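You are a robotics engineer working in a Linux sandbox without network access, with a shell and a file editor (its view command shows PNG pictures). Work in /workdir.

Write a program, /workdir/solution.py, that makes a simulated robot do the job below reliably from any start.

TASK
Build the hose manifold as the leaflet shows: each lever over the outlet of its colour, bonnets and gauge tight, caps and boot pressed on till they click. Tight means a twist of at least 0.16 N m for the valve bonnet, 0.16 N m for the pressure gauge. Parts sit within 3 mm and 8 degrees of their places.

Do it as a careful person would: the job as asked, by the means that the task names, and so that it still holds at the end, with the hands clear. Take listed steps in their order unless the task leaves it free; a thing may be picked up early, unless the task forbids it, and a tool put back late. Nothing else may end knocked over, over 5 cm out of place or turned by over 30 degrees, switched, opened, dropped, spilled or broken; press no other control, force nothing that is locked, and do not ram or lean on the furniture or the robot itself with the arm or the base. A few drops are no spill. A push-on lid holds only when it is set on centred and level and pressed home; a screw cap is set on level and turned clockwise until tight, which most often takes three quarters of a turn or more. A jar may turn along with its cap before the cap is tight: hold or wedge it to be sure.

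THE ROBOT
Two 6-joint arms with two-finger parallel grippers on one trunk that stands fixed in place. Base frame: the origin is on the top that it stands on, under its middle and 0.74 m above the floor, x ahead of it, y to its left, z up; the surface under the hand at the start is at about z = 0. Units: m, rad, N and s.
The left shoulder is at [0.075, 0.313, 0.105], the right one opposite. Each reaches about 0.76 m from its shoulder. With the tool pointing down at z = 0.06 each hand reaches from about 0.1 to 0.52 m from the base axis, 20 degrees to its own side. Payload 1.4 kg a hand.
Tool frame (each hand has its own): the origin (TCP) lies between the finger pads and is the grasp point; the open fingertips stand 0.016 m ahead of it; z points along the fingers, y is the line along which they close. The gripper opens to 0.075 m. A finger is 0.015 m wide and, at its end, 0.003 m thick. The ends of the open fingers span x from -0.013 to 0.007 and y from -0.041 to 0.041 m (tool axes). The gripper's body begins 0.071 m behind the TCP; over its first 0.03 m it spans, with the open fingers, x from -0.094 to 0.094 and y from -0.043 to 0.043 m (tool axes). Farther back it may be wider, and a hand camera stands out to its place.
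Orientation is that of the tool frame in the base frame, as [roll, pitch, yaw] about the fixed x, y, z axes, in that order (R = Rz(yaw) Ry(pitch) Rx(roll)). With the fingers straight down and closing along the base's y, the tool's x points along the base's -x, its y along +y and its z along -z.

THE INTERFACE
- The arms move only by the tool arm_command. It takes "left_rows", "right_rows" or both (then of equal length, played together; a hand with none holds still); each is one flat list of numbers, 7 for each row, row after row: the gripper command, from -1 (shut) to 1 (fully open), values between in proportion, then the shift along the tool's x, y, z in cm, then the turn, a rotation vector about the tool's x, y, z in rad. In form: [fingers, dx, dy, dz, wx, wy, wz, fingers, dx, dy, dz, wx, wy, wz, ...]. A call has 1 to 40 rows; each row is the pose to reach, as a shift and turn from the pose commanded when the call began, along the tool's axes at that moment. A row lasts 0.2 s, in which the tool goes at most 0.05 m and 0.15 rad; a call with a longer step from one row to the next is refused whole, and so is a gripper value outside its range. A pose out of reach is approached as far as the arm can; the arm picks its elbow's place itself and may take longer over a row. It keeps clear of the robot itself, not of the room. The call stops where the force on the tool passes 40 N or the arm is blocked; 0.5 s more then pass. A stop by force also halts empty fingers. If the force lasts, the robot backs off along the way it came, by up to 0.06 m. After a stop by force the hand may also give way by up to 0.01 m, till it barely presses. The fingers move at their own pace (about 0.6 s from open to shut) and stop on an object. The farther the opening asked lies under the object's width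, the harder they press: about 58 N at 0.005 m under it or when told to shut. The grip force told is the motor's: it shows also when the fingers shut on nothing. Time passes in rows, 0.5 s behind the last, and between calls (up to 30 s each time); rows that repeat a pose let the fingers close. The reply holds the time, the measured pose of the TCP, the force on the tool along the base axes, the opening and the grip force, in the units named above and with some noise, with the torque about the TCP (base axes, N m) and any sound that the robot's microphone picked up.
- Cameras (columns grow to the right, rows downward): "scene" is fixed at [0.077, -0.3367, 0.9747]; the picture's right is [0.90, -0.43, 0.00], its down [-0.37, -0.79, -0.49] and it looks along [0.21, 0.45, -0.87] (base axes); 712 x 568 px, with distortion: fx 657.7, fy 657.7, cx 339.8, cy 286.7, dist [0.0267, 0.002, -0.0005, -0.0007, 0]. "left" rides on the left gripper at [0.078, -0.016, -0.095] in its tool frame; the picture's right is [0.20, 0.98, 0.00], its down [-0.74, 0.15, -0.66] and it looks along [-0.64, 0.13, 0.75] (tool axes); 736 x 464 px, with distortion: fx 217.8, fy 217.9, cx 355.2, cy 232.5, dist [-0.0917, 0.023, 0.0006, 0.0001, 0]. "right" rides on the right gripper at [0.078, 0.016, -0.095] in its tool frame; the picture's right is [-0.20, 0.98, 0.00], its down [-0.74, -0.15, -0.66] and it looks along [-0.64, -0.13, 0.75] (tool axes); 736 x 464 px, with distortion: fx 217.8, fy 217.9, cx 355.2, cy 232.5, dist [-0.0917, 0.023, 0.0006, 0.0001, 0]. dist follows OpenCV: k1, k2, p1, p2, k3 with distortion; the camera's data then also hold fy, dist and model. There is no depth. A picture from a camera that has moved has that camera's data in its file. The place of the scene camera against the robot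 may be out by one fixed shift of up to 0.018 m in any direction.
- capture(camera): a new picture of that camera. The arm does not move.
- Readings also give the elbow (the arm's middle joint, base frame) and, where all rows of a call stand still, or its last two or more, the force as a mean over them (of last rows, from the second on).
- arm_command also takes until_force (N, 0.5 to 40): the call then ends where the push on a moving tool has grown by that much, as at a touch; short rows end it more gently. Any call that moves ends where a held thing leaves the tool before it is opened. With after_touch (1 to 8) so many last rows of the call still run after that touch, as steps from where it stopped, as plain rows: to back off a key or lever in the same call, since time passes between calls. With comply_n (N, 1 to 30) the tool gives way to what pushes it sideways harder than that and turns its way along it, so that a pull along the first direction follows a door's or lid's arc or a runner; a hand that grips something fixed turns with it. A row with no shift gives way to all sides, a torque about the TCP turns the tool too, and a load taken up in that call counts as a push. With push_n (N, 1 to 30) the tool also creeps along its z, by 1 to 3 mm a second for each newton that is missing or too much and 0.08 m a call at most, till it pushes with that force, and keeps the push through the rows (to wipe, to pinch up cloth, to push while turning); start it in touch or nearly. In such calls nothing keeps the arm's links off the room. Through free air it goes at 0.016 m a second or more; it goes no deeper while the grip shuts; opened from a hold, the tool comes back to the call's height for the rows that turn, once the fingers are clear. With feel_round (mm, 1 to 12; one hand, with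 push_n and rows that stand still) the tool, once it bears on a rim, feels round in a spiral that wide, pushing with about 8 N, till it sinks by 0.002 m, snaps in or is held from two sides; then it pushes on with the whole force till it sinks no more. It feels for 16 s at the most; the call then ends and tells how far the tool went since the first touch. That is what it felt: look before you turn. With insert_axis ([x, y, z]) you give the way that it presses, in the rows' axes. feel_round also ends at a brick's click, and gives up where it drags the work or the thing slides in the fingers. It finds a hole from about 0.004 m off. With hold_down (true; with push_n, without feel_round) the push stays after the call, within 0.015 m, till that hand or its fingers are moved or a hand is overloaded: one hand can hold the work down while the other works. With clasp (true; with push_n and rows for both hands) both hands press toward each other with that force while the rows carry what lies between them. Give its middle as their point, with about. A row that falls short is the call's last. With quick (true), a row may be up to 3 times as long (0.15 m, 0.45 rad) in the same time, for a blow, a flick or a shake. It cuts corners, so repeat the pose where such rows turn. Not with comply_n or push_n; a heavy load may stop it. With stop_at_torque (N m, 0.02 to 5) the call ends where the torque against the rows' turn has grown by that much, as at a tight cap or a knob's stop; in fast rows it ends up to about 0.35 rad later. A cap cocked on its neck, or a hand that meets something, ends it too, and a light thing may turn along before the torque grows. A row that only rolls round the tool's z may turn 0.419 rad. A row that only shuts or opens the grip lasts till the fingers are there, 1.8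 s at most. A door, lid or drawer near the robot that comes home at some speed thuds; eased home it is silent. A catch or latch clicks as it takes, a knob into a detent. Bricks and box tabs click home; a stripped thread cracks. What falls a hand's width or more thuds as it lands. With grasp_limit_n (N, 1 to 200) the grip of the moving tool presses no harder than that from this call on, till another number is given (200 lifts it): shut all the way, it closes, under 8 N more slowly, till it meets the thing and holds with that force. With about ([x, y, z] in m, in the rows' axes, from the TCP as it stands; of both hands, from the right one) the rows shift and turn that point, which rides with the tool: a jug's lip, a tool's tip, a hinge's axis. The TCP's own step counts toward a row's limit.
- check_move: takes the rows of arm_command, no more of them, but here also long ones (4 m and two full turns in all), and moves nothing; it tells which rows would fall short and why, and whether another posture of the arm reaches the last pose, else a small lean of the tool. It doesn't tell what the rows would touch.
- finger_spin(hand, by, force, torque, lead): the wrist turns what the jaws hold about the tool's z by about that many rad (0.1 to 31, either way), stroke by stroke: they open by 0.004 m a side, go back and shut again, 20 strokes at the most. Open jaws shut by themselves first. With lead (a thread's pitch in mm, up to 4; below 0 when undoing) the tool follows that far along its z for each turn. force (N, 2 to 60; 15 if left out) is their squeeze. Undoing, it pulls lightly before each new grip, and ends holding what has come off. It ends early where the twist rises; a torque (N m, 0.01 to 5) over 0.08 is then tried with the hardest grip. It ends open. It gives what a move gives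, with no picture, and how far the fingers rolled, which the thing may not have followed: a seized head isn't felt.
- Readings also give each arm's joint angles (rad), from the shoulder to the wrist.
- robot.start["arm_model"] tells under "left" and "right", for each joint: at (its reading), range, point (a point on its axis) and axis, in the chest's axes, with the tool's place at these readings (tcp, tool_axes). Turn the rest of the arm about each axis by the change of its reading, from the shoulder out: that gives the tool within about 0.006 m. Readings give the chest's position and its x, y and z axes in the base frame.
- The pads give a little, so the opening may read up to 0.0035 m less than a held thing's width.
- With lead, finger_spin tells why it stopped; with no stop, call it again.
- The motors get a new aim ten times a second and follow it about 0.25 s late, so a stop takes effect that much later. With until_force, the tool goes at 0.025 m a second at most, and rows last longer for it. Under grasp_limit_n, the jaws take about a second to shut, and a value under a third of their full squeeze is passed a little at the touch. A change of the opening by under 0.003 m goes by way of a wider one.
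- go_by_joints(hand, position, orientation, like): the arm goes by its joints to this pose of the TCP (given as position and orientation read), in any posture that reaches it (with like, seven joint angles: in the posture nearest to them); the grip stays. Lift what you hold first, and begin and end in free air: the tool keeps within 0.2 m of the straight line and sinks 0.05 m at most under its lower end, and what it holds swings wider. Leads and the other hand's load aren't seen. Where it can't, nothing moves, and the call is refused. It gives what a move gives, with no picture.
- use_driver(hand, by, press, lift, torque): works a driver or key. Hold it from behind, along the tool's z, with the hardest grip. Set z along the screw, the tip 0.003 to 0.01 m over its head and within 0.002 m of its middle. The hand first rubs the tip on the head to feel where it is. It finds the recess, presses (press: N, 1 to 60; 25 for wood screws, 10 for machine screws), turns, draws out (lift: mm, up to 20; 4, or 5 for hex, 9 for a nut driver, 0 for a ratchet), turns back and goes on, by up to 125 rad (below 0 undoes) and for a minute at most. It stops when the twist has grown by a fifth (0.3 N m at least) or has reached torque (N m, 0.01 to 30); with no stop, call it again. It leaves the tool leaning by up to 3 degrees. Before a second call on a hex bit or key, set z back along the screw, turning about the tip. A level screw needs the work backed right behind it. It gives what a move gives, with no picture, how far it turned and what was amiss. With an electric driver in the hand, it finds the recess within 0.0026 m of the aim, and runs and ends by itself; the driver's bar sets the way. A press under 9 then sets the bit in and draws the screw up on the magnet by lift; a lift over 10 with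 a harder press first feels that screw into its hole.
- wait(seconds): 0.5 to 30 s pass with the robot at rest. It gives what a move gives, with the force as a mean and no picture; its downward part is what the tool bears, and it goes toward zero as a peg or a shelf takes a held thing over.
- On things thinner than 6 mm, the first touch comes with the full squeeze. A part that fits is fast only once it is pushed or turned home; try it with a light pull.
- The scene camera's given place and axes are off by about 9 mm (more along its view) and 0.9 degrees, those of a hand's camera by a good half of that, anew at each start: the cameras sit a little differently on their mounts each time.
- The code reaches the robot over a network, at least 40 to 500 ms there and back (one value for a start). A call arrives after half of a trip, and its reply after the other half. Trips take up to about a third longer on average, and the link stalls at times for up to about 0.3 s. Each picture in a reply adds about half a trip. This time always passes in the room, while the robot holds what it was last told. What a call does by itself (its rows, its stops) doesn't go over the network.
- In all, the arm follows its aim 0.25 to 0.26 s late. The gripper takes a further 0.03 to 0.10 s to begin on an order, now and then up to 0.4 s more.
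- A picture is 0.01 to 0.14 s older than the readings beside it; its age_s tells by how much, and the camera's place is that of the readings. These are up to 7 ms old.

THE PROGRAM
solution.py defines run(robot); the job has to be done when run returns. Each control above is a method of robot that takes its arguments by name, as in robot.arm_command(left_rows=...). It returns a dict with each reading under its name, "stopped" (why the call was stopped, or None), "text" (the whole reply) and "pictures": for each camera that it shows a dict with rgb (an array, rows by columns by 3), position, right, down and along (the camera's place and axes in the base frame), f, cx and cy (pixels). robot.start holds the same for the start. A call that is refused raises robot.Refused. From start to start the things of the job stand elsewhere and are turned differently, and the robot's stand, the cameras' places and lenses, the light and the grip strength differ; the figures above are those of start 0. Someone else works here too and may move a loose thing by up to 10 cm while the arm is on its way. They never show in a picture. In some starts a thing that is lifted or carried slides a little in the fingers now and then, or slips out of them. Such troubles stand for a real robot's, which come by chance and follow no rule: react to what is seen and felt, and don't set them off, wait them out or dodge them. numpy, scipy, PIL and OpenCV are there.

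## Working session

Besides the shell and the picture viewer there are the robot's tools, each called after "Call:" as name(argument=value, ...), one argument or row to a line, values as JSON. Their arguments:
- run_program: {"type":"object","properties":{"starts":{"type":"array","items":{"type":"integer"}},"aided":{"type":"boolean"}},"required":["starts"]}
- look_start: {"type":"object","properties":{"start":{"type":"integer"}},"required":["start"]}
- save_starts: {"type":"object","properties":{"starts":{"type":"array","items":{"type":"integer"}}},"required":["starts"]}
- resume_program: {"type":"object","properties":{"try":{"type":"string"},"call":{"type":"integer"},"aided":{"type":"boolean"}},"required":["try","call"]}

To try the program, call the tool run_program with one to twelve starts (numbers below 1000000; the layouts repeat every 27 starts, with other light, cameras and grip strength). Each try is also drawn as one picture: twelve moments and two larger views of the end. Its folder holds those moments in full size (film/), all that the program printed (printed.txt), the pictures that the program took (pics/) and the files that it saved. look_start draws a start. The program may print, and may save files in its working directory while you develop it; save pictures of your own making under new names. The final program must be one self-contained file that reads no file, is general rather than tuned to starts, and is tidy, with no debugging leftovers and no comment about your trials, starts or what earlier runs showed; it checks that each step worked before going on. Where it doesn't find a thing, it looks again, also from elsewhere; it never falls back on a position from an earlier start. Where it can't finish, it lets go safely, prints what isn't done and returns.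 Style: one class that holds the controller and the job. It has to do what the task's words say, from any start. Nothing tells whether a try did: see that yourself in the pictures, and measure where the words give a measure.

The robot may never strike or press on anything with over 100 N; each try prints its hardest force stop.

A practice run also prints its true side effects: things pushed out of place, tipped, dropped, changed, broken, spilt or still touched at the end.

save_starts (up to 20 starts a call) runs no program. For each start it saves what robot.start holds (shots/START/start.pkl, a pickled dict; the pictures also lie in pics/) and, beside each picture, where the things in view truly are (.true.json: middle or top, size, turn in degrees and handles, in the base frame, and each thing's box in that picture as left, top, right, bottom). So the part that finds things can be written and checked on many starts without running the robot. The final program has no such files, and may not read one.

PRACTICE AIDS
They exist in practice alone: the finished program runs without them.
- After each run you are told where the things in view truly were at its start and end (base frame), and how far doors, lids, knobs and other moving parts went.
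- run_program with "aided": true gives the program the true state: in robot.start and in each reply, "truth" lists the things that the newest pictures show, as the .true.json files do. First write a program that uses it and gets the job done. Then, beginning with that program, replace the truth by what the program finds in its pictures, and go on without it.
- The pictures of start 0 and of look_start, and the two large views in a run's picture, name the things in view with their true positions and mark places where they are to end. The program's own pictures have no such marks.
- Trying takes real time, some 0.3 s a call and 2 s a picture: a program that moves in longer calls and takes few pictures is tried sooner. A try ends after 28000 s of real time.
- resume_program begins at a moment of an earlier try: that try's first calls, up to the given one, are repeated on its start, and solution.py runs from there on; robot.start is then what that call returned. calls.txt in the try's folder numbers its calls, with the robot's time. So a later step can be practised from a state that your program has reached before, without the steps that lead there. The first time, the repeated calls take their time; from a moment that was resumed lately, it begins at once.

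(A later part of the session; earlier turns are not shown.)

```bash
cd /workdir; sed -n 381,730p src/e_job.py
```

```text
    def let_go(self, arm, opening):
        arm.held = None
        self.rest(arm, opening)

    def put_down(self, arm):
        kind, frame = arm.held.kind, self.free_place(arm)
        self.say("put down", kind, frame[:3, 3], "%.0f" % np.degrees(wrap(bearing(frame[:3, 0]) - bearing(self.left.base - frame[:3, 3]))), frame[:3, 2]) #D
        self.fly(arm, moved(frame, UP * 0.03) @ inv(arm.held.frame))
        self.see_held(self.look(arm))
        self.glide(arm, moved(frame, UP * 0.008) @ inv(arm.held.frame), 0.008)
        self.touch_down(arm)
        self.enter_thing(kind, moved(frame, (self.tip(arm) @ arm.held.frame - frame)[:3, 3] * [1, 1, 0]), 10)
        self.let_go(arm, self.opening_for(kind))
        self.glide(arm, moved(self.tip(arm), UP * 0.05))

    # ---------------------------------------------------------------- mounting

    def see_held(self, view, depth=0.0, blockers=()):
        """Fits the held thing anew. Its distance from the camera shows badly, so unless it has slid in the
        fingers, that changes only by about depth."""
        held, tip = view.arm.held, self.tip(view.arm)
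        frame, solids, heading = tip @ held.frame, shape_of(held.kind), 0.03 * ("lever" in held.kind)
        ray = unit(frame[:3, 3] - view.pose[:3, 3])
        across = unit(np.cross(ray, UP))
        options = dict(blockers=blockers, axes=np.c_[across, np.cross(ray, across), ray])
        near, score = fit(view, solids, frame, [0.001, 0.001, depth, 0.02, 0.02, heading], 4, **options)
        if score < 0.6:
            slid, better = fit(view, solids, frame, [0.001, 0.005, 0.004, 0.1, 0.1, heading], 16, **options)
            if better > score + 0.15:
                near, score = slid, better
                self.say("    SLID") #D
        self.say("    held %.2f" % score, (inv(tip) @ near)[:3, 3], "axis", near[:2, 2]) #D
        self.show(view, solids, near, blockers) #D
        if score > 0.4:
            held.frame = inv(tip) @ near

    def see_station(self, view, station, blockers, search=5):
        frame, score = fit(view, station.solids, station.frame, [0.002, 0.002, 0, 0, 0, 0], search, blockers)
        self.show(view, station.solids, frame, blockers) #D
        self.say("    station %.2f" % score, (frame - station.frame)[:3, 3]) #D
        if score > 0.35:
            station.frame = frame

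    def aim_at(self, station, search=5):
        """Looks at the held thing and at its place."""
        arm, view = self.left, self.look(self.left)
        self.see_held(view, blockers=placed(station.solids, station.frame))
        self.see_station(view, station, placed(SHAPES[arm.held.kind], self.tip(arm) @ arm.held.frame), search)

    def held_foot(self):
        return carry(self.tip(self.left), self.left.held.frame[:3, 3])

    def lower_to(self, station, height, heading):
        self.glide(self.left, self.holding(self.left.held.frame, station.frame[:3, 3] + UP * height, heading), 0.005)

    def lifts_off(self, height):
        """Lifts the held part's foot to about this height; False if something holds it down."""
        arm = self.left
        self.dip(arm, self.held_foot()[2] - height)
        if self.held_foot()[2] > height - 0.0035:
            return True
        rise = -self.dip(arm, self.held_foot()[2] - height - 0.007)
        self.say("    pull %.1f" % (1000 * rise), self.reply["left_wrist_force"]) #D
        self.rest(arm)
        return rise > 0.003

    def slide_held(self, rise):
        """Moves the estimate of the held part along the camera's line of sight, so that it comes higher by rise."""
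        arm, tip = self.left, self.tip(self.left)
        ray = self.held_foot() - (tip @ arm.mount)[:3, 3]
        arm.held.frame = inv(tip) @ moved(tip @ arm.held.frame, ray / ray[2] * rise)

    def pass_edge(self, station, edge):
        """Works the held part's foot down past an edge, peck by peck, till it is through or its thread has caught.

        Where the part first stops on the edge, that tells how far from the camera it truly is."""
        arm, part = self.left, PARTS[self.left.held.kind]
        ahead, threaded = polar(bearing(-self.tip(arm)[:3, 0])), part.turns and edge == part.edges[-1]
        stop = None
        for attempt, (along, across) in enumerate(SEARCH + [(None, None)]):
            if self.held_foot()[2] < edge + 0.003 and not self.lifts_off(edge + 0.006) and threaded:
                return
            if along is None:
                raise Trouble(f"the {arm.held.kind} would not go on")
            if attempt and edge == part.edges[0] and (attempt == 1 or stop > edge):
                self.slide_held(np.clip(edge - 0.0006 - stop, -0.003, 0.003))
            if attempt in (0, 1, 5):
                self.aim_at(station)
            goal = station.frame[:3, 3] + UP * edge + (along * ahead + across * np.cross(UP, ahead)) * MM
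            self.steer(arm, goal - self.dip_drift(arm, 0.004), 0.0004, arm.held.frame[:3, 3])
            self.dip(arm, self.held_foot()[2] - edge + 0.01, rows=4)
            stop = self.held_foot()[2]
            self.say("   peck %s %.0f" % (arm.held.kind, edge * 1000), attempt, (along, across), self.held_foot() - station.frame[:3, 3] - UP * edge, "lag", (arm.aim - arm.q)[1:2]) #D
            if self.fast or not threaded and stop < edge - min(0.005, 0.6 * (edge - part.home)):
                return

    def bring(self, station, heading):
        """Brings the held part over its station."""
        arm, top = self.left, top_of(station.solids)
        self.fly(arm, self.holding(arm.held.frame, station.frame[:3, 3] + UP * (top + 0.014), heading))
        self.aim_at(station, search=8)
        if (self.tip(arm) @ arm.held.frame)[2, 2] < np.cos(rad(2.5)):
            self.lower_to(station, top + 0.009, heading)
        self.steer(arm, station.frame[:3, 3] + UP * (top + 0.007), 0.001, arm.held.frame[:3, 3], 0.002)

    def set_on(self, station, heading):
        """Works the held part down onto its station."""
        part = PARTS[self.left.held.kind]
        for edge in part.edges:
            if self.held_foot()[2] > edge + 0.014:
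                self.lower_to(station, edge + 0.005, heading)
            if self.held_foot()[2] > edge - 0.006:
                self.pass_edge(station, edge)
        low = max(part.home, 0.08 - part.grip) + 0.002 * part.turns
        for _ in range(3):
            if self.held_foot()[2] > low + 0.004:
                self.lower_to(station, low, heading)
                self.say("    lowered", self.held_foot() - station.frame[:3, 3]) #D

    def screw(self, station, kind, free_turns):
        """Turns the part on a station clockwise, stroke by stroke, till it is tight; briskly for its free turns."""
        arm, part, opening = self.left, PARTS[kind], self.opening_for(kind) - 0.006
        obstacles, height = self.obstacles_round(station), self.held_foot()[2]
        sink = (height - part.home) / (2 * np.pi * part.turns)
        outward, turned = bearing(station.frame[:3, 3] - arm.base), 0.0
        self.let_go(arm, opening)

        def hand(angle, tilt):
            above = max(height - sink * turned, part.home) + part.grip
            return hand_pose(station.frame[:3, 3] + UP * above, outward + angle, tilt)

        def angle_now():
            return wrap(bearing(-self.tip(arm)[:3, 0]) - outward)

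        def strokes(first, last, step):
            return self.joint_path(arm, [hand(a, tilt) for a in np.linspace(first, last, int(abs(last - first) / step) + 2)[1:]])

        def stroke_end(side, tilt):
            blocked = (a for a in rad(np.arange(20, 61, 5)) if self.room_for(arm, hand(side * a, tilt), opening, obstacles, 0.004) < 0.006)
            return side * (next(blocked, rad(65)) - rad(5))

        tilt = max(rad([12, 17, 22, 27, 32]), key=lambda t: stroke_end(1, t) - stroke_end(-1, t) - t)
        most, least = stroke_end(1, tilt), stroke_end(-1, tilt)
        self.say("screw", kind, np.degrees(tilt), np.degrees(most), np.degrees(least)) #D
        self.glide(arm, hand(angle_now(), tilt), rest=0)
        while turned < 2 * np.pi * (part.turns + 1.5):
            self.follow(arm, strokes(angle_now(), most, 0.125), opening, rest=1)
            self.steer(arm, hand(most, tilt)[:3, 3], 0.002, height_tolerance=0.002, tries=2)
            self.rest(arm, 0)
            if abs(arm.width - part.width) > 0.004:
                raise Trouble(f"the fingers lost the {kind}")
            start = angle_now()
            step = 0.12 if turned + start - least < 2 * np.pi * free_turns else 0.07
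            if not self.follow(arm, strokes(start, least, step), rest=0, stop_at_torque=0.25) or self.twist() > 0.3:
                stop = angle_now()
                for extra in rad(np.arange(2, 13, 2)):
                    self.follow(arm, self.joint_path(arm, [hand(stop - extra, tilt)]))
                    self.say("    more %.2f" % self.twist(), "%.1f" % np.degrees(stop - angle_now())) #D
                    if self.twist() > 0.55:
                        self.say("   tight after %.2f turns" % ((turned + start - angle_now()) / 2 / np.pi)) #D
                        self.fast = True
                        return self.rest(arm)
            turned += max(start - angle_now(), 0.2)
            self.say("   stroke %.2f" % (turned / 2 / np.pi), "%.2f" % self.twist(), self.tip(arm)[:3, 3] - hand(least, tilt)[:3, 3]) #D
            self.rest(arm, opening)
        raise Trouble(f"the {kind} does not tighten")

    def twist(self):
        return self.reply["left_torque"][2]

    def click_home(self, kind):
        point = carry(self.left.held.frame, (0, 0, PARTS[kind].grip))
        for force in (8, 13, 18, 23, 28):
            if not self.fast:
                self.press(self.left, force, point)
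        if not self.fast:
            raise Trouble(f"the {kind} did not click")

    def square_plug(self, valve, heading):
        """Turns a plug till its flats lie along heading, as the width of a grip on them tells."""
        arm, place = self.left, valve.frame[:3, 3] + UP * 0.101
        tilt = next((t for t in rad(np.arange(8, 40, 3)) if all(self.joints_for(
            arm, hand_pose(place + UP * 0.01, heading + np.pi + a, t)) is not None for a in (-0.25, 0.25))), rad(40))
        way = -np.sign(wrap(heading - bearing(arm.base - place))) or 1

        def hand(angle, above=0.0):
            return hand_pose(valve.frame[:3, 3] + UP * (0.101 + above), heading + np.pi + angle, tilt)

        self.fly(arm, hand(0, 0.035), 0.03)
        self.see_station(self.look(arm), valve, (), 8)
        self.glide(arm, hand(0), 0.01)
        for _ in range(10):
            self.steer(arm, hand(0)[:3, 3], 0.001, tries=4)
            self.rest(arm, 0)
            self.say("   flats", arm.width) #D
            self.truth("plug") #D
            if arm.width < 0.0074:
                self.rest(arm, 0.03)
                return
            self.glide(arm, hand(way * rad(26)))
            self.rest(arm, 0.03)
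            self.glide(arm, hand(0), rest=2)
        raise Trouble("a plug would not turn")

    def swing_lever(self, valve, angle):
        """Pushes a lever, which points off its outlet by angle, round with the shut fingertips."""
        arm, outlet, side = self.left, bearing(-self.body[:3, 0]), np.sign(angle)

        def hand(angle, gap=0.0, height=0.093):
            place = carry(upright(valve.frame[:3, 3], outlet + angle), (0.056, side * (0.0173 + gap), height))
            return hand_pose(place, bearing(place - arm.base), rad(12))

        self.say("   swing %.1f" % np.degrees(angle)) #D
        self.fly(arm, hand(angle, 0.007, 0.13), 0)
        self.glide(arm, hand(angle, 0.007), 0.01)
        self.follow(arm, self.joint_path(arm, [hand(a) for a in np.linspace(angle, side * 0.03, int(abs(angle) / 0.07) + 3)]))
        self.steer(arm, hand(0)[:3, 3], 0.001, height_tolerance=0.003, tries=3)
        self.glide(arm, hand(0, 0.006, 0.1), 0.005)
        self.glide(arm, hand(0, 0.006, 0.13))
        valve.heading = outlet

    def fit_on(self, view, station, kind):
        """How clearly a picture shows a part on a station, and where."""
        solids, home, fixed, found = shape_of(kind), PARTS[kind].home, self.fixtures(), []
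        self.see_station(view, station, placed(solids, upright(station.frame[:3, 3] + UP * home, station.heading)))
        own = placed(station.solids, station.frame)
        for height in np.arange(home, top_of(station.solids) + 0.003, 0.009):
            frame, edges = fit(view, solids, upright(station.frame[:3, 3] + UP * height, station.heading),
                               [0.0004, 0.0004, 0.004, 0, 0, 0.1 * ("lever" in kind)], 6, own)
            found.append((edges * colour_match(view, solids, frame, own + fixed[:1])[0], frame))
        score, frame = max(found, key=lambda f: f[0])
        self.show(view, solids, frame, own) #D
        self.say("  CHECK", kind, "%.2f" % score, frame[:3, 3] - station.frame[:3, 3] - UP * home, "heading %.1f" % np.degrees(wrap(bearing(frame[:3, 0]) - station.heading)), "fast" * self.fast, " ".join("%.2f" % f[0] for f in found)) #D
        return score, frame

    def seen_on(self, station, kind):
        """Where a part stands on a station; None if it isn't there, seen from two sides."""
        arm, foot = self.left, station.frame[:3, 3]
        for aside in (0, rad(35)):
            if aside or norm(self.tip(arm)[:2, 3] - foot[:2]) > 0.03 or self.tip(arm)[2, 3] < 0.11:
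                self.fly(arm, hand_pose(foot + UP * TRAVEL_HEIGHT, bearing(foot - arm.base) + aside, rad(10)), WIDEST)
            score, frame = self.fit_on(self.look(arm), station, kind)
            self.truth(kind.split()[-1]) #D
            if score > 0.25:
                return frame
        return None

    def take_again(self, station, kind, frame):
        """Grips a part that stands on its station but isn't home; returns which way it points."""
        arm, part, foot = self.left, PARTS[kind], frame[:3, 3]
        for tilt in rad(np.arange(11, 33, 3)):
            in_hand = inv(hand_pose(UP * max(part.grip, 0.003), np.pi, tilt))
            heading = self.mounting_heading(kind, in_hand, station)
            if heading is not None:
                hand = self.holding(in_hand, foot, heading)
                self.fly(arm, moved(hand, UP * 0.04), self.opening_for(kind))
                self.glide(arm, hand, 0.01)
                self.steer(arm, hand[:3, 3], 0.001)
                self.grip(arm, kind, in_hand, part.width)
                self.see_held(self.look(arm), 0.0015, placed(station.solids, station.frame))
                return heading
        raise Trouble(f"the {kind} is out of reach")

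    # ---------------------------------------------------------------- the job

    def mount(self, kind, station, frame):
        """Puts a part in its place. If it already stands on its station, frame tells where."""
        arm, part = self.left, PARTS[kind]
        if frame is None:
            self.fast = False
            if "lever" in kind:
                station.heading = self.lever_heading(kind, station)
                self.square_plug(station, station.heading)
            heading = self.fetch(kind, station)
            self.bring(station, heading)
        else:
            heading = self.take_again(station, kind, frame)
        self.set_on(station, heading)
        if part.turns:
            self.screw(station, kind, part.turns - 0.4 if frame is None else 0)
        if part.clicks:
            self.click_home(kind)
        self.let_go(arm, self.opening_for(kind))
        self.glide(arm, moved(self.tip(arm), UP * 0.045), 0.01)

    def free_hands(self):
        """Lifts the hands clear after a mishap, and puts down what they hold."""
        for arm in self.arms:
            try:
                if not arm.held and arm.opening == 0:
                    self.rest(arm, min(arm.width + 0.02, WIDEST))
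                self.glide(arm, moved(self.tip(arm), UP * max(0.135 - self.tip(arm)[2, 3], 0)), 0.008)
                if arm.held:
                    self.put_down(arm)
            except (Trouble, self.robot.Refused) as trouble:
                print(f"{arm.name} hand: {trouble}")
                self.say("TROUBLE freeing", trouble) #D

    def install(self, kind, station):
        """Mounts a part, again and again till it is seen to sit right."""
        part, frame, outlet = PARTS[kind], None, bearing(-self.body[:3, 0])
        for _ in range(7):
            try:
                if "lever" in kind and frame is not None and frame[2, 3] < part.home + 0.006:
                    self.swing_lever(station, wrap(bearing(frame[:3, 0]) - outlet))
                else:
                    self.mount(kind, station, frame)
            except (Trouble, self.robot.Refused) as trouble:
                print(f"{kind}: {trouble}")
                self.say("TROUBLE", trouble) #D
                self.free_hands()
            frame = self.seen_on(station, kind)
            if frame is None or frame[2, 3] > part.home + 0.006 or ((part.turns or part.clicks) and not self.fast):
                continue
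            if "lever" not in kind or abs(wrap(bearing(frame[:3, 0]) - outlet)) < rad(3):
                station.solids = station.solids + placed(shape_of(kind), upright(UP * part.home, np.pi))
                station.done.append(kind)
                return
        raise DeadEnd(f"the {kind} could not be mounted")

    def steps(self):
        """The leaflet's steps in their order, the farthest valve first."""
        valves = sorted(self.valves, key=lambda valve: -norm(valve.frame[:3, 3] - self.left.base))
        return [*product(("plug", "ring", "bonnet"), valves), ("gauge", self.port), ("boot", self.port),
                *product(["collar"], valves), *((valve.name + " lever", valve) for valve in valves), *product(["cap"], valves)]

    def build(self):
        """Does the job, or as much of it as can be done in order, and leaves the hands clear."""
        steps = None
        try:
            self.survey()
            steps = self.steps()
            while steps:
                self.install(*steps[0])
                steps.pop(0)
            print("The manifold is built.")
        except (Trouble, DeadEnd, self.robot.Refused) as trouble:
            left = "all of the job" if steps is None else ", ".join(f"{kind} ({station.name})" for kind, station in steps)
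            print(f"Stopped, as {trouble}. Not done: {left}.")
            self.free_hands()
        for arm in self.arms:
            try:
                self.park(arm)
            except (Trouble, self.robot.Refused) as trouble:
                print(f"{arm.name} hand: {trouble}")


def run(robot):
    ManifoldBuilder(robot).build()
```

```bash
cd /workdir; cat src/b_shapes.py
```

```text
# ------------------------------------------------------------------ shapes (lengths in mm)

PLAIN, RED, BRASS, GREEN, BLUE, BLACK, WHITE, STEEL = range(8)
ALONG_X, ALONG_Y = turn([0, np.pi / 2, 0]), turn([-np.pi / 2, 0, 0])


def solid(half, low, high, colour, hole=None, at=(0, 0, 0), axes=np.eye(3), edges="TBStb"):
    """A cylinder (half is a radius) or a block (half is a pair). Its edges are those at the Top, Bottom
    and Sides, and at the top and bottom of its hole."""
    return Record(round=np.isscalar(half), half=np.array(half) * MM, low=low * MM, high=high * MM, colour=colour,
                  hole=None if hole is None else np.array(hole) * MM, frame=pose(np.array(at) * MM, axes), edges=edges)


def placed(solids, frame):
    return [Record(**{**vars(s), "frame": frame @ s.frame}) for s in solids]


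def lever_shape(colour):
    return [solid((13.3, 11.1), 0, 14.8, STEEL, (6.6, 4.3), edges="TBSt"),
            solid((10, 5.3), 3, 11.3, STEEL, at=(23.3, 0, 0), edges="T"),
            solid((27.3, 9.3), 2, 13, colour, at=(60.3, 0, 0), edges="TB")]


SHAPES = {
    "plug": [solid(15.75, 0, 47.6, BRASS), solid(7, 47.6, 74, STEEL), solid((5.65, 3.8), 74, 95, STEEL),
             solid(3.25, 95, 104, STEEL)],
    "ring": [solid(15.8, 0, 13.8, WHITE, 7.4)],
    "bonnet": [solid(25.3, 0, 21.4, BRASS, 7.5, edges="TBSt")],
    "gauge": [solid(21.7, 17, 37, STEEL, edges="BS"), solid(19.7, 36, 37.3, WHITE, edges="T"), solid(6, 0, 17, BRASS)],
    "boot": [solid(27, 0, 19.8, BLACK, 19.6, edges="TBSt")],
    "collar": [solid(13.25, 0, 8.85, BLACK, 7.55)],
    "green lever": lever_shape(GREEN), "yellow lever": lever_shape(BRASS), "blue lever": lever_shape(BLUE),
    "cap": [solid(9.4, 0, 9.4, RED), solid(6.5, 9.4, 13, RED, edges="")],
    "stand": [solid((30, 30), 0, 5, BRASS, edges="T"), solid(20, 5, 19, BRASS, 7.4, edges="TBSt")],
    "seat": [solid(20.4, 61, 72, BRASS, 16.6, edges="TSt"), solid(26, 5, 58, RED, 17, edges="")],
    "port": [solid(13, 76, 79.4, BRASS, 6.4, edges="Tt"), solid(24, 5, 60, RED, edges="")],
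}
# The plug with a round head, while it isn't known which way its flats lie.
ANY_PLUG = [*SHAPES["plug"][:2], solid(6, 74, 95, STEEL, edges=""), SHAPES["plug"][3]]
BODY = [solid((33, 126), 0, 60, RED, at=(62, 0, 0)), solid((30, 44), 0, 82, STEEL, at=(106, 0, 0)),
        *(solid((53, 26), 0, 58, RED, at=(-22, side * PITCH / MM, 0)) for side in (1, 0, -1))]
ROBOT = [solid(53, 0, 58, BLACK), solid(38, 58, 110, BLACK), solid(20, 110, 1000, BLACK),
         *(solid((45, 100), 0, 12, BLACK, at=(55, y, 0)) for y in (300, -300))]
ARM_BASE = [solid(50, 0, 140, BLACK)]
LEAFLET = [solid((100, 215), 0, 300, WHITE, at=(94, 0, -34), axes=turn([0, rad(20), 0]))]  # from the middle of its foot


def leaning(angle, foot):
    """The pose of a round thing that has tipped over the edge of its foot."""
    return pose((0, 0, foot * MM * abs(np.sin(rad(angle)))), turn([0, rad(angle), 0]))


ALL_ROUND = rad(np.arange(0, 360, 12))
STANDING = [(np.eye(4), [0.0])]
RESTS = {"gauge": STANDING + [(leaning(47, 6), ALL_ROUND), (leaning(90, 21.7), ALL_ROUND)],
         "plug": STANDING + [(leaning(90, 16), ALL_ROUND)], "stand": [(np.eye(4), ALL_ROUND[:8])]}


def stances(kind):
    """The ways in which a thing may be put down."""
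    return [np.eye(4)] + [leaning(angle, 6) for angle in (47, -47) if kind == "gauge"]


def shape_of(kind):
    return ANY_PLUG if kind == "plug" else SHAPES[kind]


def main_solid(kind):
    return next(s for s in SHAPES[kind] if s.colour != STEEL)


def middle_of(kind, main=None):
    main = main or main_solid(kind)
    return main.frame[:3, 3] + UP * (main.high if main.colour == WHITE else (main.low + main.high) / 2)


def top_of(solids):
    return max(s.high + s.frame[2, 3] for s in solids)


def clearance(solids, points):
    """How far each point stays off the solids, which count as reaching down to the table."""
    least = np.full(len(points), 1.0)
    for s in solids:
        local = (points - s.frame[:3, 3]) @ s.frame[:3, :3]
        beside = norm(local[:, :2], axis=1) - s.half if s.round else (abs(local[:, :2]) - s.half).max(1)
        below = s.low - local[:, 2] if s.frame[2, 2] < 0.95 else -1
        least = np.minimum(least, np.maximum(np.maximum(beside, below), local[:, 2] - s.high))
    return least


def hand_points():
    """Points all over one finger, and over the gripper's body and camera."""
    lines = np.vstack([np.linspace(*ends, 12) for ends in combinations(FINGER, 2)])
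    finger = lines[np.unique(np.round(lines / 8), axis=0, return_index=True)[1]]
    body = list(product(range(-92, 97, 17), range(-44, 45, 22), [-87]))
    camera = unit(np.array(list(product((-1, 0, 1), repeat=3)), float)) * [20, 36, 20] + [80, 0, -111]
    return finger * MM, np.vstack([body, camera]) * MM


FINGER_POINTS, PALM_POINTS = hand_points()


def chord(is_round, half, start, direction):
    """Where rays enter and leave an endless cylinder or square tube."""
    start, direction = start[:2], np.where(abs(direction[:, :2]) < 1e-9, 1e-9, direction[:, :2])
    if is_round:
        a, b = (direction ** 2).sum(1), direction @ start
        root = np.sqrt(np.maximum(b * b - a * (start @ start - half * half), 0))
        return (-b - root) / a, (-b + root) / a
    one, other = (-half - start) / direction, (half - start) / direction
    return np.minimum(one, other).max(1), np.maximum(one, other).min(1)


def cast(solids, eye, rays):
    """How far each ray goes, in lengths of itself, and the colour that it meets."""
    reach, colour = np.full(len(rays), np.inf), np.full(len(rays), -1)
    for s in solids:
        start, direction = (eye - s.frame[:3, 3]) @ s.frame[:3, :3], rays @ s.frame[:3, :3]
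        slope = np.where(abs(direction[:, 2]) < 1e-9, 1e-9, direction[:, 2])
        one, other = (s.low + 1e-4 - start[2]) / slope, (s.high - 1e-4 - start[2]) / slope
        enter, leave = chord(s.round, s.half - 1e-4, start, direction)
        enter, leave = np.maximum(enter, np.minimum(one, other)), np.minimum(leave, np.maximum(one, other))
        inside = np.zeros(len(rays), bool)
        if s.hole is not None:
            hole_in, hole_out = chord(s.round, s.hole + 1e-4, start, direction)
            inside = (hole_in < enter) & (enter < hole_out)
            enter = np.where(inside, hole_out, enter)
        hit = (enter < leave) & (enter > 0) & (enter < reach)
        reach[hit], colour[hit] = enter[hit], np.where(inside, STEEL, s.colour)[hit]
    return reach, colour


def edges_of(solids, eye, step):
    """Points on the edges and outlines of solids, and the direction of the edge at each."""
    all_points, all_directions = [], []
    for s in solids:
        seen_from, points, directions, lines = carry(inv(s.frame), eye), [], [], []
        for half, z, name in ((s.half, s.high, "T"), (s.half, s.low, "B"), (s.hole, s.high, "t"), (s.hole, s.low, "b")):
            if half is None or name not in s.edges:
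                continue
            if s.round:
                angles = np.linspace(0, 2 * np.pi, max(12, int(2 * np.pi * half / step)), endpoint=False)
                points.append(np.c_[half * np.cos(angles), half * np.sin(angles), z + 0 * angles])
                directions.append(np.c_[-np.sin(angles), np.cos(angles), 0 * angles])
            else:
                corners = [(*(half * sign), z) for sign in ((1, 1), (-1, 1), (-1, -1), (1, -1))]
                lines += [(corners[i - 1], corners[i]) for i in range(4)]
        if "S" in s.edges:
            feet = [] if s.round else [s.half * (i, j) for i in (1, -1) for j in (1, -1)]
            if s.round and norm(seen_from[:2]) > 1.05 * s.half:
                spread = np.arccos(s.half / norm(seen_from[:2]))
                feet = [polar(bearing(seen_from) + side * spread, s.half)[:2] for side in (1, -1)]
            lines += [((*foot, s.low), (*foot, s.high)) for foot in feet]
        for first, last in np.array(lines):
            count = max(2, int(norm(last - first) / step))
            points.append(first + (last - first) * (np.arange(count)[:, None] + 0.5) / count)
            directions.append(np.tile(unit(last - first), (count, 1)))
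        if points:
            all_points.append(carry(s.frame, np.vstack(points)))
            all_directions.append(np.vstack(directions) @ s.frame[:3, :3].T)
    return np.vstack(all_points), np.vstack(all_directions)


# ------------------------------------------------------------------ pictures


def camera_pose(picture):
    axes = np.transpose([picture["right"], picture["down"], picture["along"]])
    return pose(picture["position"], Rotation.from_matrix(axes).as_matrix())


def read_pose(reply, hand):
    return pose(reply[hand + "_position"], Rotation.from_euler("xyz", reply[hand + "_orientation"]).as_matrix()) @ TIP


def to_pixels(view, points):
    """Where points, given in the camera's frame, show in the picture."""
    depth = np.maximum(points[..., 2], 1e-3)
    x, y = points[..., 0] / depth, points[..., 1] / depth
    k1, k2, p1, p2, k3 = view.distortion
    r = x * x + y * y
    gain = 1 + r * (k1 + r * (k2 + r * k3))
    return np.stack([x * gain + 2 * p1 * x * y + p2 * (r + 2 * x * x),
                     y * gain + p1 * (r + 2 * y * y) + 2 * p2 * x * y], -1) * view.focal + view.centre


def project(view, points):
    return to_pixels(view, carry(inv(view.pose), points))


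def rays_of(view, pixels):
    """The directions, in the base frame, in which pixels look."""
    seen = np.clip((np.reshape(pixels, (-1, 2)) - view.centre) / view.focal, -1.8, 1.8)
    flat = np.c_[seen, np.ones(len(seen))]
    for _ in range(8):
        flat[:, :2] += 0.7 * (seen - (to_pixels(view, flat) - view.centre) / view.focal)
    return unit(flat @ view.pose[:3, :3].T)


def on_level(view, pixels, height):
    rays, eye = rays_of(view, pixels), view.pose[:3, 3]
    return eye + rays * ((height - eye[2]) / np.minimum(rays[:, 2], -1e-3))[:, None]


def value_at(image, pixels):
    height, width = image.shape[:2]
    return image[np.clip(np.round(pixels[..., 1]), 0, height - 1).astype(int),
                 np.clip(np.round(pixels[..., 0]), 0, width - 1).astype(int)]


def colours_of(image, grey):
    """Names the colour of each pixel; grey is the colour of the table."""
    hue, saturation, value = cv2.split(cv2.cvtColor((image * (grey.mean() / grey)).astype(np.float32), cv2.COLOR_RGB2HSV))
    light = image.mean(2)
    small = cv2.resize(light.astype(np.uint8), None, fx=0.25, fy=0.25, interpolation=cv2.INTER_AREA)
    around = cv2.resize(cv2.medianBlur(small, 27), light.shape[::-1]).astype(np.float32)
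    colours = np.zeros(light.shape, np.uint8)
    colours[(light > np.minimum(1.1 * around + 3, (around + 255) / 2)) & (saturation < 0.25)] = WHITE
    colours[(light < 0.6 * around) | (value < 0.42 * np.median(light[:350]))] = BLACK
    strong = (saturation > 0.3) & (saturation * value > 16)
    for colour, low, high in ((BRASS, 21, 66), (GREEN, 85, 175), (BLUE, 195, 250)):
        colours[strong & (hue > low) & (hue < high)] = colour
    colours[strong & (saturation > 0.42) & ((hue < 21) | (hue > 340))] = RED
    return colours


def outline(view, solids, frame, blockers=()):
    """The visible edges of solids at frame: their points (in that frame), pixels and normals in the picture."""
    eye = carry(inv(frame), view.pose[:3, 3])
    points, directions = edges_of(solids, eye, norm(eye - solids[0].frame[:3, 3] - UP * solids[0].high) / 150)
    to_camera = inv(view.pose) @ frame
    pixels = to_pixels(view, carry(to_camera, points))
    along = unit(to_pixels(view, carry(to_camera, points + 1e-4 * directions)) - pixels)
    shows = value_at(view.open, pixels) & (carry(to_camera, points)[:, 2] > 0.02)
    shows &= cast([*solids, *placed(blockers, inv(frame))], eye, points - eye)[0] > 0.999
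    return points[shows], pixels[shows], along[shows][:, ::-1] * [1, -1]


def nearest_edges(view, pixels, normals, window):
    """How far along each normal the picture has an edge, and how distinct that edge is (0 to 1)."""
    steps = np.arange(-window - 1.5, window + 1.51, 0.5)
    where = (pixels[:, None] + normals[:, None] * steps[:, None]).astype(np.float32)
    profile = cv2.remap(view.image, where[..., 0], where[..., 1], cv2.INTER_LINEAR, borderMode=cv2.BORDER_REPLICATE)
    slope, steps = norm(profile[:, 2:] - profile[:, :-2], axis=2), steps[1:-1]
    peaks = (slope[:, 1:-1] >= slope[:, :-2]) & (slope[:, 1:-1] > slope[:, 2:])
    best = (peaks * np.sqrt(slope[:, 1:-1]) * np.exp(-0.5 * (steps[1:-1] / window) ** 2)).argmax(1) + 1
    before, peak, after = (slope[np.arange(len(pixels)), best + i] for i in (-1, 0, 1))
    offset = steps[best] + np.clip(0.25 * (before - after) / np.minimum(before - 2 * peak + after, -1e-6), -0.5, 0.5)
    return offset, peaks.any(1) * np.clip((peak - 3) / 12, 0, 1)


def edge_score(view, solids, frame):
    _, pixels, normals = outline(view, solids, frame)
    if len(pixels) < 12:
        return 0.0
    offsets, weights = nearest_edges(view, pixels, normals, 3)
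    return (weights * np.exp(-0.1 * offsets ** 2)).mean()


def best_shift(view, pixels, normals, window):
    """The shift in the picture that lays most of an outline onto edges."""
    steps = np.arange(-window, window + 1)
    shifts = np.stack(np.meshgrid(steps, steps), -1).reshape(-1, 2)
    where = pixels[:, None] + shifts
    right, down = ((value_at(view.image, where + e) - value_at(view.image, where - e)) / 2 for e in np.eye(2))
    across = norm(right * normals[:, None, :1] + down * normals[:, None, 1:], axis=2)
    along = norm(right * normals[:, None, 1:] - down * normals[:, None, :1], axis=2)
    scores = np.clip((across - along) / (across + 6), 0, 1).mean(0)
    return shifts[(scores * (1 - 0.15 * (norm(shifts, axis=1) / window) ** 2)).argmax()]


def fit(view, solids, frame, spread, search=0, blockers=(), pivot=(0, 0, 0), axes=np.eye(3)):
    """Lays solids onto the edges in a picture, starting from frame.

    spread tells how far the frame may be off: shifts along axes, and turns about the base's axes at pivot.
    Returns the new frame and the share of the outline that lies on edges."""
    spread, state, anchor = np.array(spread, float) + 1e-7, np.zeros(6), carry(frame, pivot)

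    def frame_at(six):
        return pose(anchor + axes @ six[:3], turn(six[3:])) @ pose(-anchor) @ frame

    for window in ((0,) if search else ()) + (3, 2, 1.5, 1.5):
        points, pixels, normals = outline(view, solids, frame_at(state), blockers)
        if len(points) < 12:
            return frame, 0.0
        if window:
            offsets, weights = nearest_edges(view, pixels, normals, window)
        else:
            offsets, weights = normals @ best_shift(view, pixels, normals, search), np.ones(len(points))
        jacobian = np.transpose([((project(view, carry(frame_at(state + 1e-5 * e), points)) - pixels) * normals).sum(1)
                                 for e in np.eye(6)]) / 1e-5
        weights = weights * min(1, 80 / len(points))
        step = np.zeros(6)
        for scale in (window + 1, window / 2 + 0.1, window / 3 + 0.1):
            robust = weights / (1 + ((offsets - jacobian @ step) / scale) ** 2)
            step = np.linalg.solve(jacobian.T @ (jacobian * robust[:, None]) + np.diag(spread ** -2),
                                   jacobian.T @ (offsets * robust) - state / spread ** 2)
        state = state + step
    on_edges = (abs(offsets - jacobian @ step) < 0.8) * weights / min(1, 80 / len(points))
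    return frame_at(state), on_edges.mean()


def colour_match(view, solids, frame, blockers=()):
    """How well the colours in the picture are those of solids at frame (0 to 1), and the share that is in view."""
    solids = placed(solids, frame)
    corners = project(view, edges_of(solids, view.pose[:3, 3], 0.008)[0])
    low, high = corners.min(0), corners.max(0)
    low, high = low - 0.12 * (high - low) - 2, high + 0.12 * (high - low) + 2
    pixels = np.stack(np.meshgrid(*np.linspace(low, high, 28).T), -1).reshape(-1, 2)
    rays, eye = rays_of(view, pixels), view.pose[:3, 3]
    reach, expected = cast(solids, eye, rays)
    shows = value_at(view.open, pixels) & (cast(blockers, eye, rays)[0] >= reach)
    seen, outside = value_at(view.colours, pixels), shows & (expected < 0)
    patches = [(colour, shows & (expected == colour)) for colour in dict.fromkeys(s.colour for s in solids)]
    patches = [(colour, where) for colour, where in patches if colour != STEEL and where.sum() >= 10]
    if not patches:
        return 0.0, 0.0
    right = min((seen[where] == colour).mean() for colour, where in patches if where.sum() >= patches[0][1].sum())
    return right - (seen[outside] == patches[0][0]).sum() / max(outside.sum(), 100), shows[expected >= 0].mean()
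```

```bash
cd /workdir; cat ed.py; cat mk.sh; cat seg.sh; grep -h "CHECK" runs/035_*/out.txt | awk '{print $3,$4,$5,$6,$7}' | sort | head -80 | column -c 200; cat u7.py | head -60
```

```text
def ed(name,*pairs):
    import glob
    p=glob.glob(f'/workdir/src/{name}_*.py')[0]; s=open(p).read()
    for a,b in zip(pairs[::2],pairs[1::2]):
        assert s.count(a)==1,(s.count(a),a)
        s=s.replace(a,b)
    open(p,'w').write(s)
def cut(name,first,last,new):
    """replace from the start of first up to (not including) last"""
    import glob
    p=glob.glob(f'/workdir/src/{name}_*.py')[0]; s=open(p).read()
    assert s.count(first)==1,(s.count(first),first)
    i=s.index(first); j=len(s) if last is None else s.index(last,i+1)
    open(p,'w').write(s[:i]+new+s[j:])
cd /workdir; cat src/[a-z]_*.py > main.py
#!/bin/sh
# seg.sh RUN.START from to [grep -v pattern]
r=$(printf %03d ${1%.*}); awk -v a=$2 -v b=$3 '$1>=a && $1<=b' runs/${r}_start${1#*.}/out.txt | grep -vE "${4:-^$}" | sed -E 's/ +/ /g'
"""dataset of on-station checks"""
from off import *
import re
NEXT={'plug':'ring','ring':'bonnet','bonnet':'collar','collar':'lever','lever':'cap','gauge':'boot'}
def cases(runs):
    for run in runs:
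        d=rundir(run); L=load(run); txt=open(d+'/out.txt').read().split('\n')
        for f in sorted(glob.glob(d+'/state_*_*.pkl')):
            kind,name=os.path.basename(f)[6:-4].split('_')
            b=ManifoldBuilder.__new__(ManifoldBuilder); b.__dict__.update(pickle.load(open(f,'rb'))); b.robot=Fake(L); b.L=L; b.say=b.show=lambda *a:0
            b.leaflet=getattr(b,'leaflet',[])
            for a in b.arms: a.errors=np.r_[a.errors,np.zeros(ERRORS-len(a.errors))]
            if L[b.base][0]!='capture': continue
            st=next(s for s in (*b.valves,b.port) if s.name==name); v=view(b,b.base)
            def stack(done):
                S=list(SHAPES['port' if name=='port' else 'seat'])
                for k in done: S+=placed(shape_of(k),upright(UP*PARTS[k].home,np.pi))
                return S
            done=list(st.done); st.solids=stack(done[:-1]); yield run,b,v,st,done[-1],True
            if kind in NEXT:
                st.solids=stack(done); k=NEXT[kind]
                if k=='lever': k=name+' lever'; st.heading=bearing(-b.body[:3,0])
                yield run,b,v,st,k,False
def extra():
    b=None
RUNS=['31.%d'%k for k in (0,1,2,3,5,6)]+['35.%d'%k for k in (28,32,33,34,37,40,47,48,49,50)]
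if __name__=='__main__':
    R={}
    for run,b,v,st,kind,pos in cases(RUNS):
        solids, home, fixed = shape_of(kind), PARTS[kind].home, b.fixtures()
        b.see_station(v, st, placed(solids, upright(st.frame[:3, 3] + UP * home, st.heading))); own = placed(st.solids, st.frame); F=[]
        for height in np.arange(home, top_of(st.solids) + 0.003, 0.009):
            frame, edges = fit(v, solids, upright(st.frame[:3, 3] + UP * height, st.heading),[0.0004, 0.0004, 0.004, 0, 0, 0.1 * ("lever" in kind)], 6, own)
            F.append((edges,colour_match(v, solids, frame, own + fixed[:1])[0],frame[2,3]-home))
        e=max(F); R.setdefault((kind.split()[-1],pos),[]).append('%.2f/%.2f/%.0f'%(e[0],e[1],e[2]*1000))
    for k in sorted(R): print(k,*sorted(R[k],reverse=not k[1])[:12])bash: column: command not found
```

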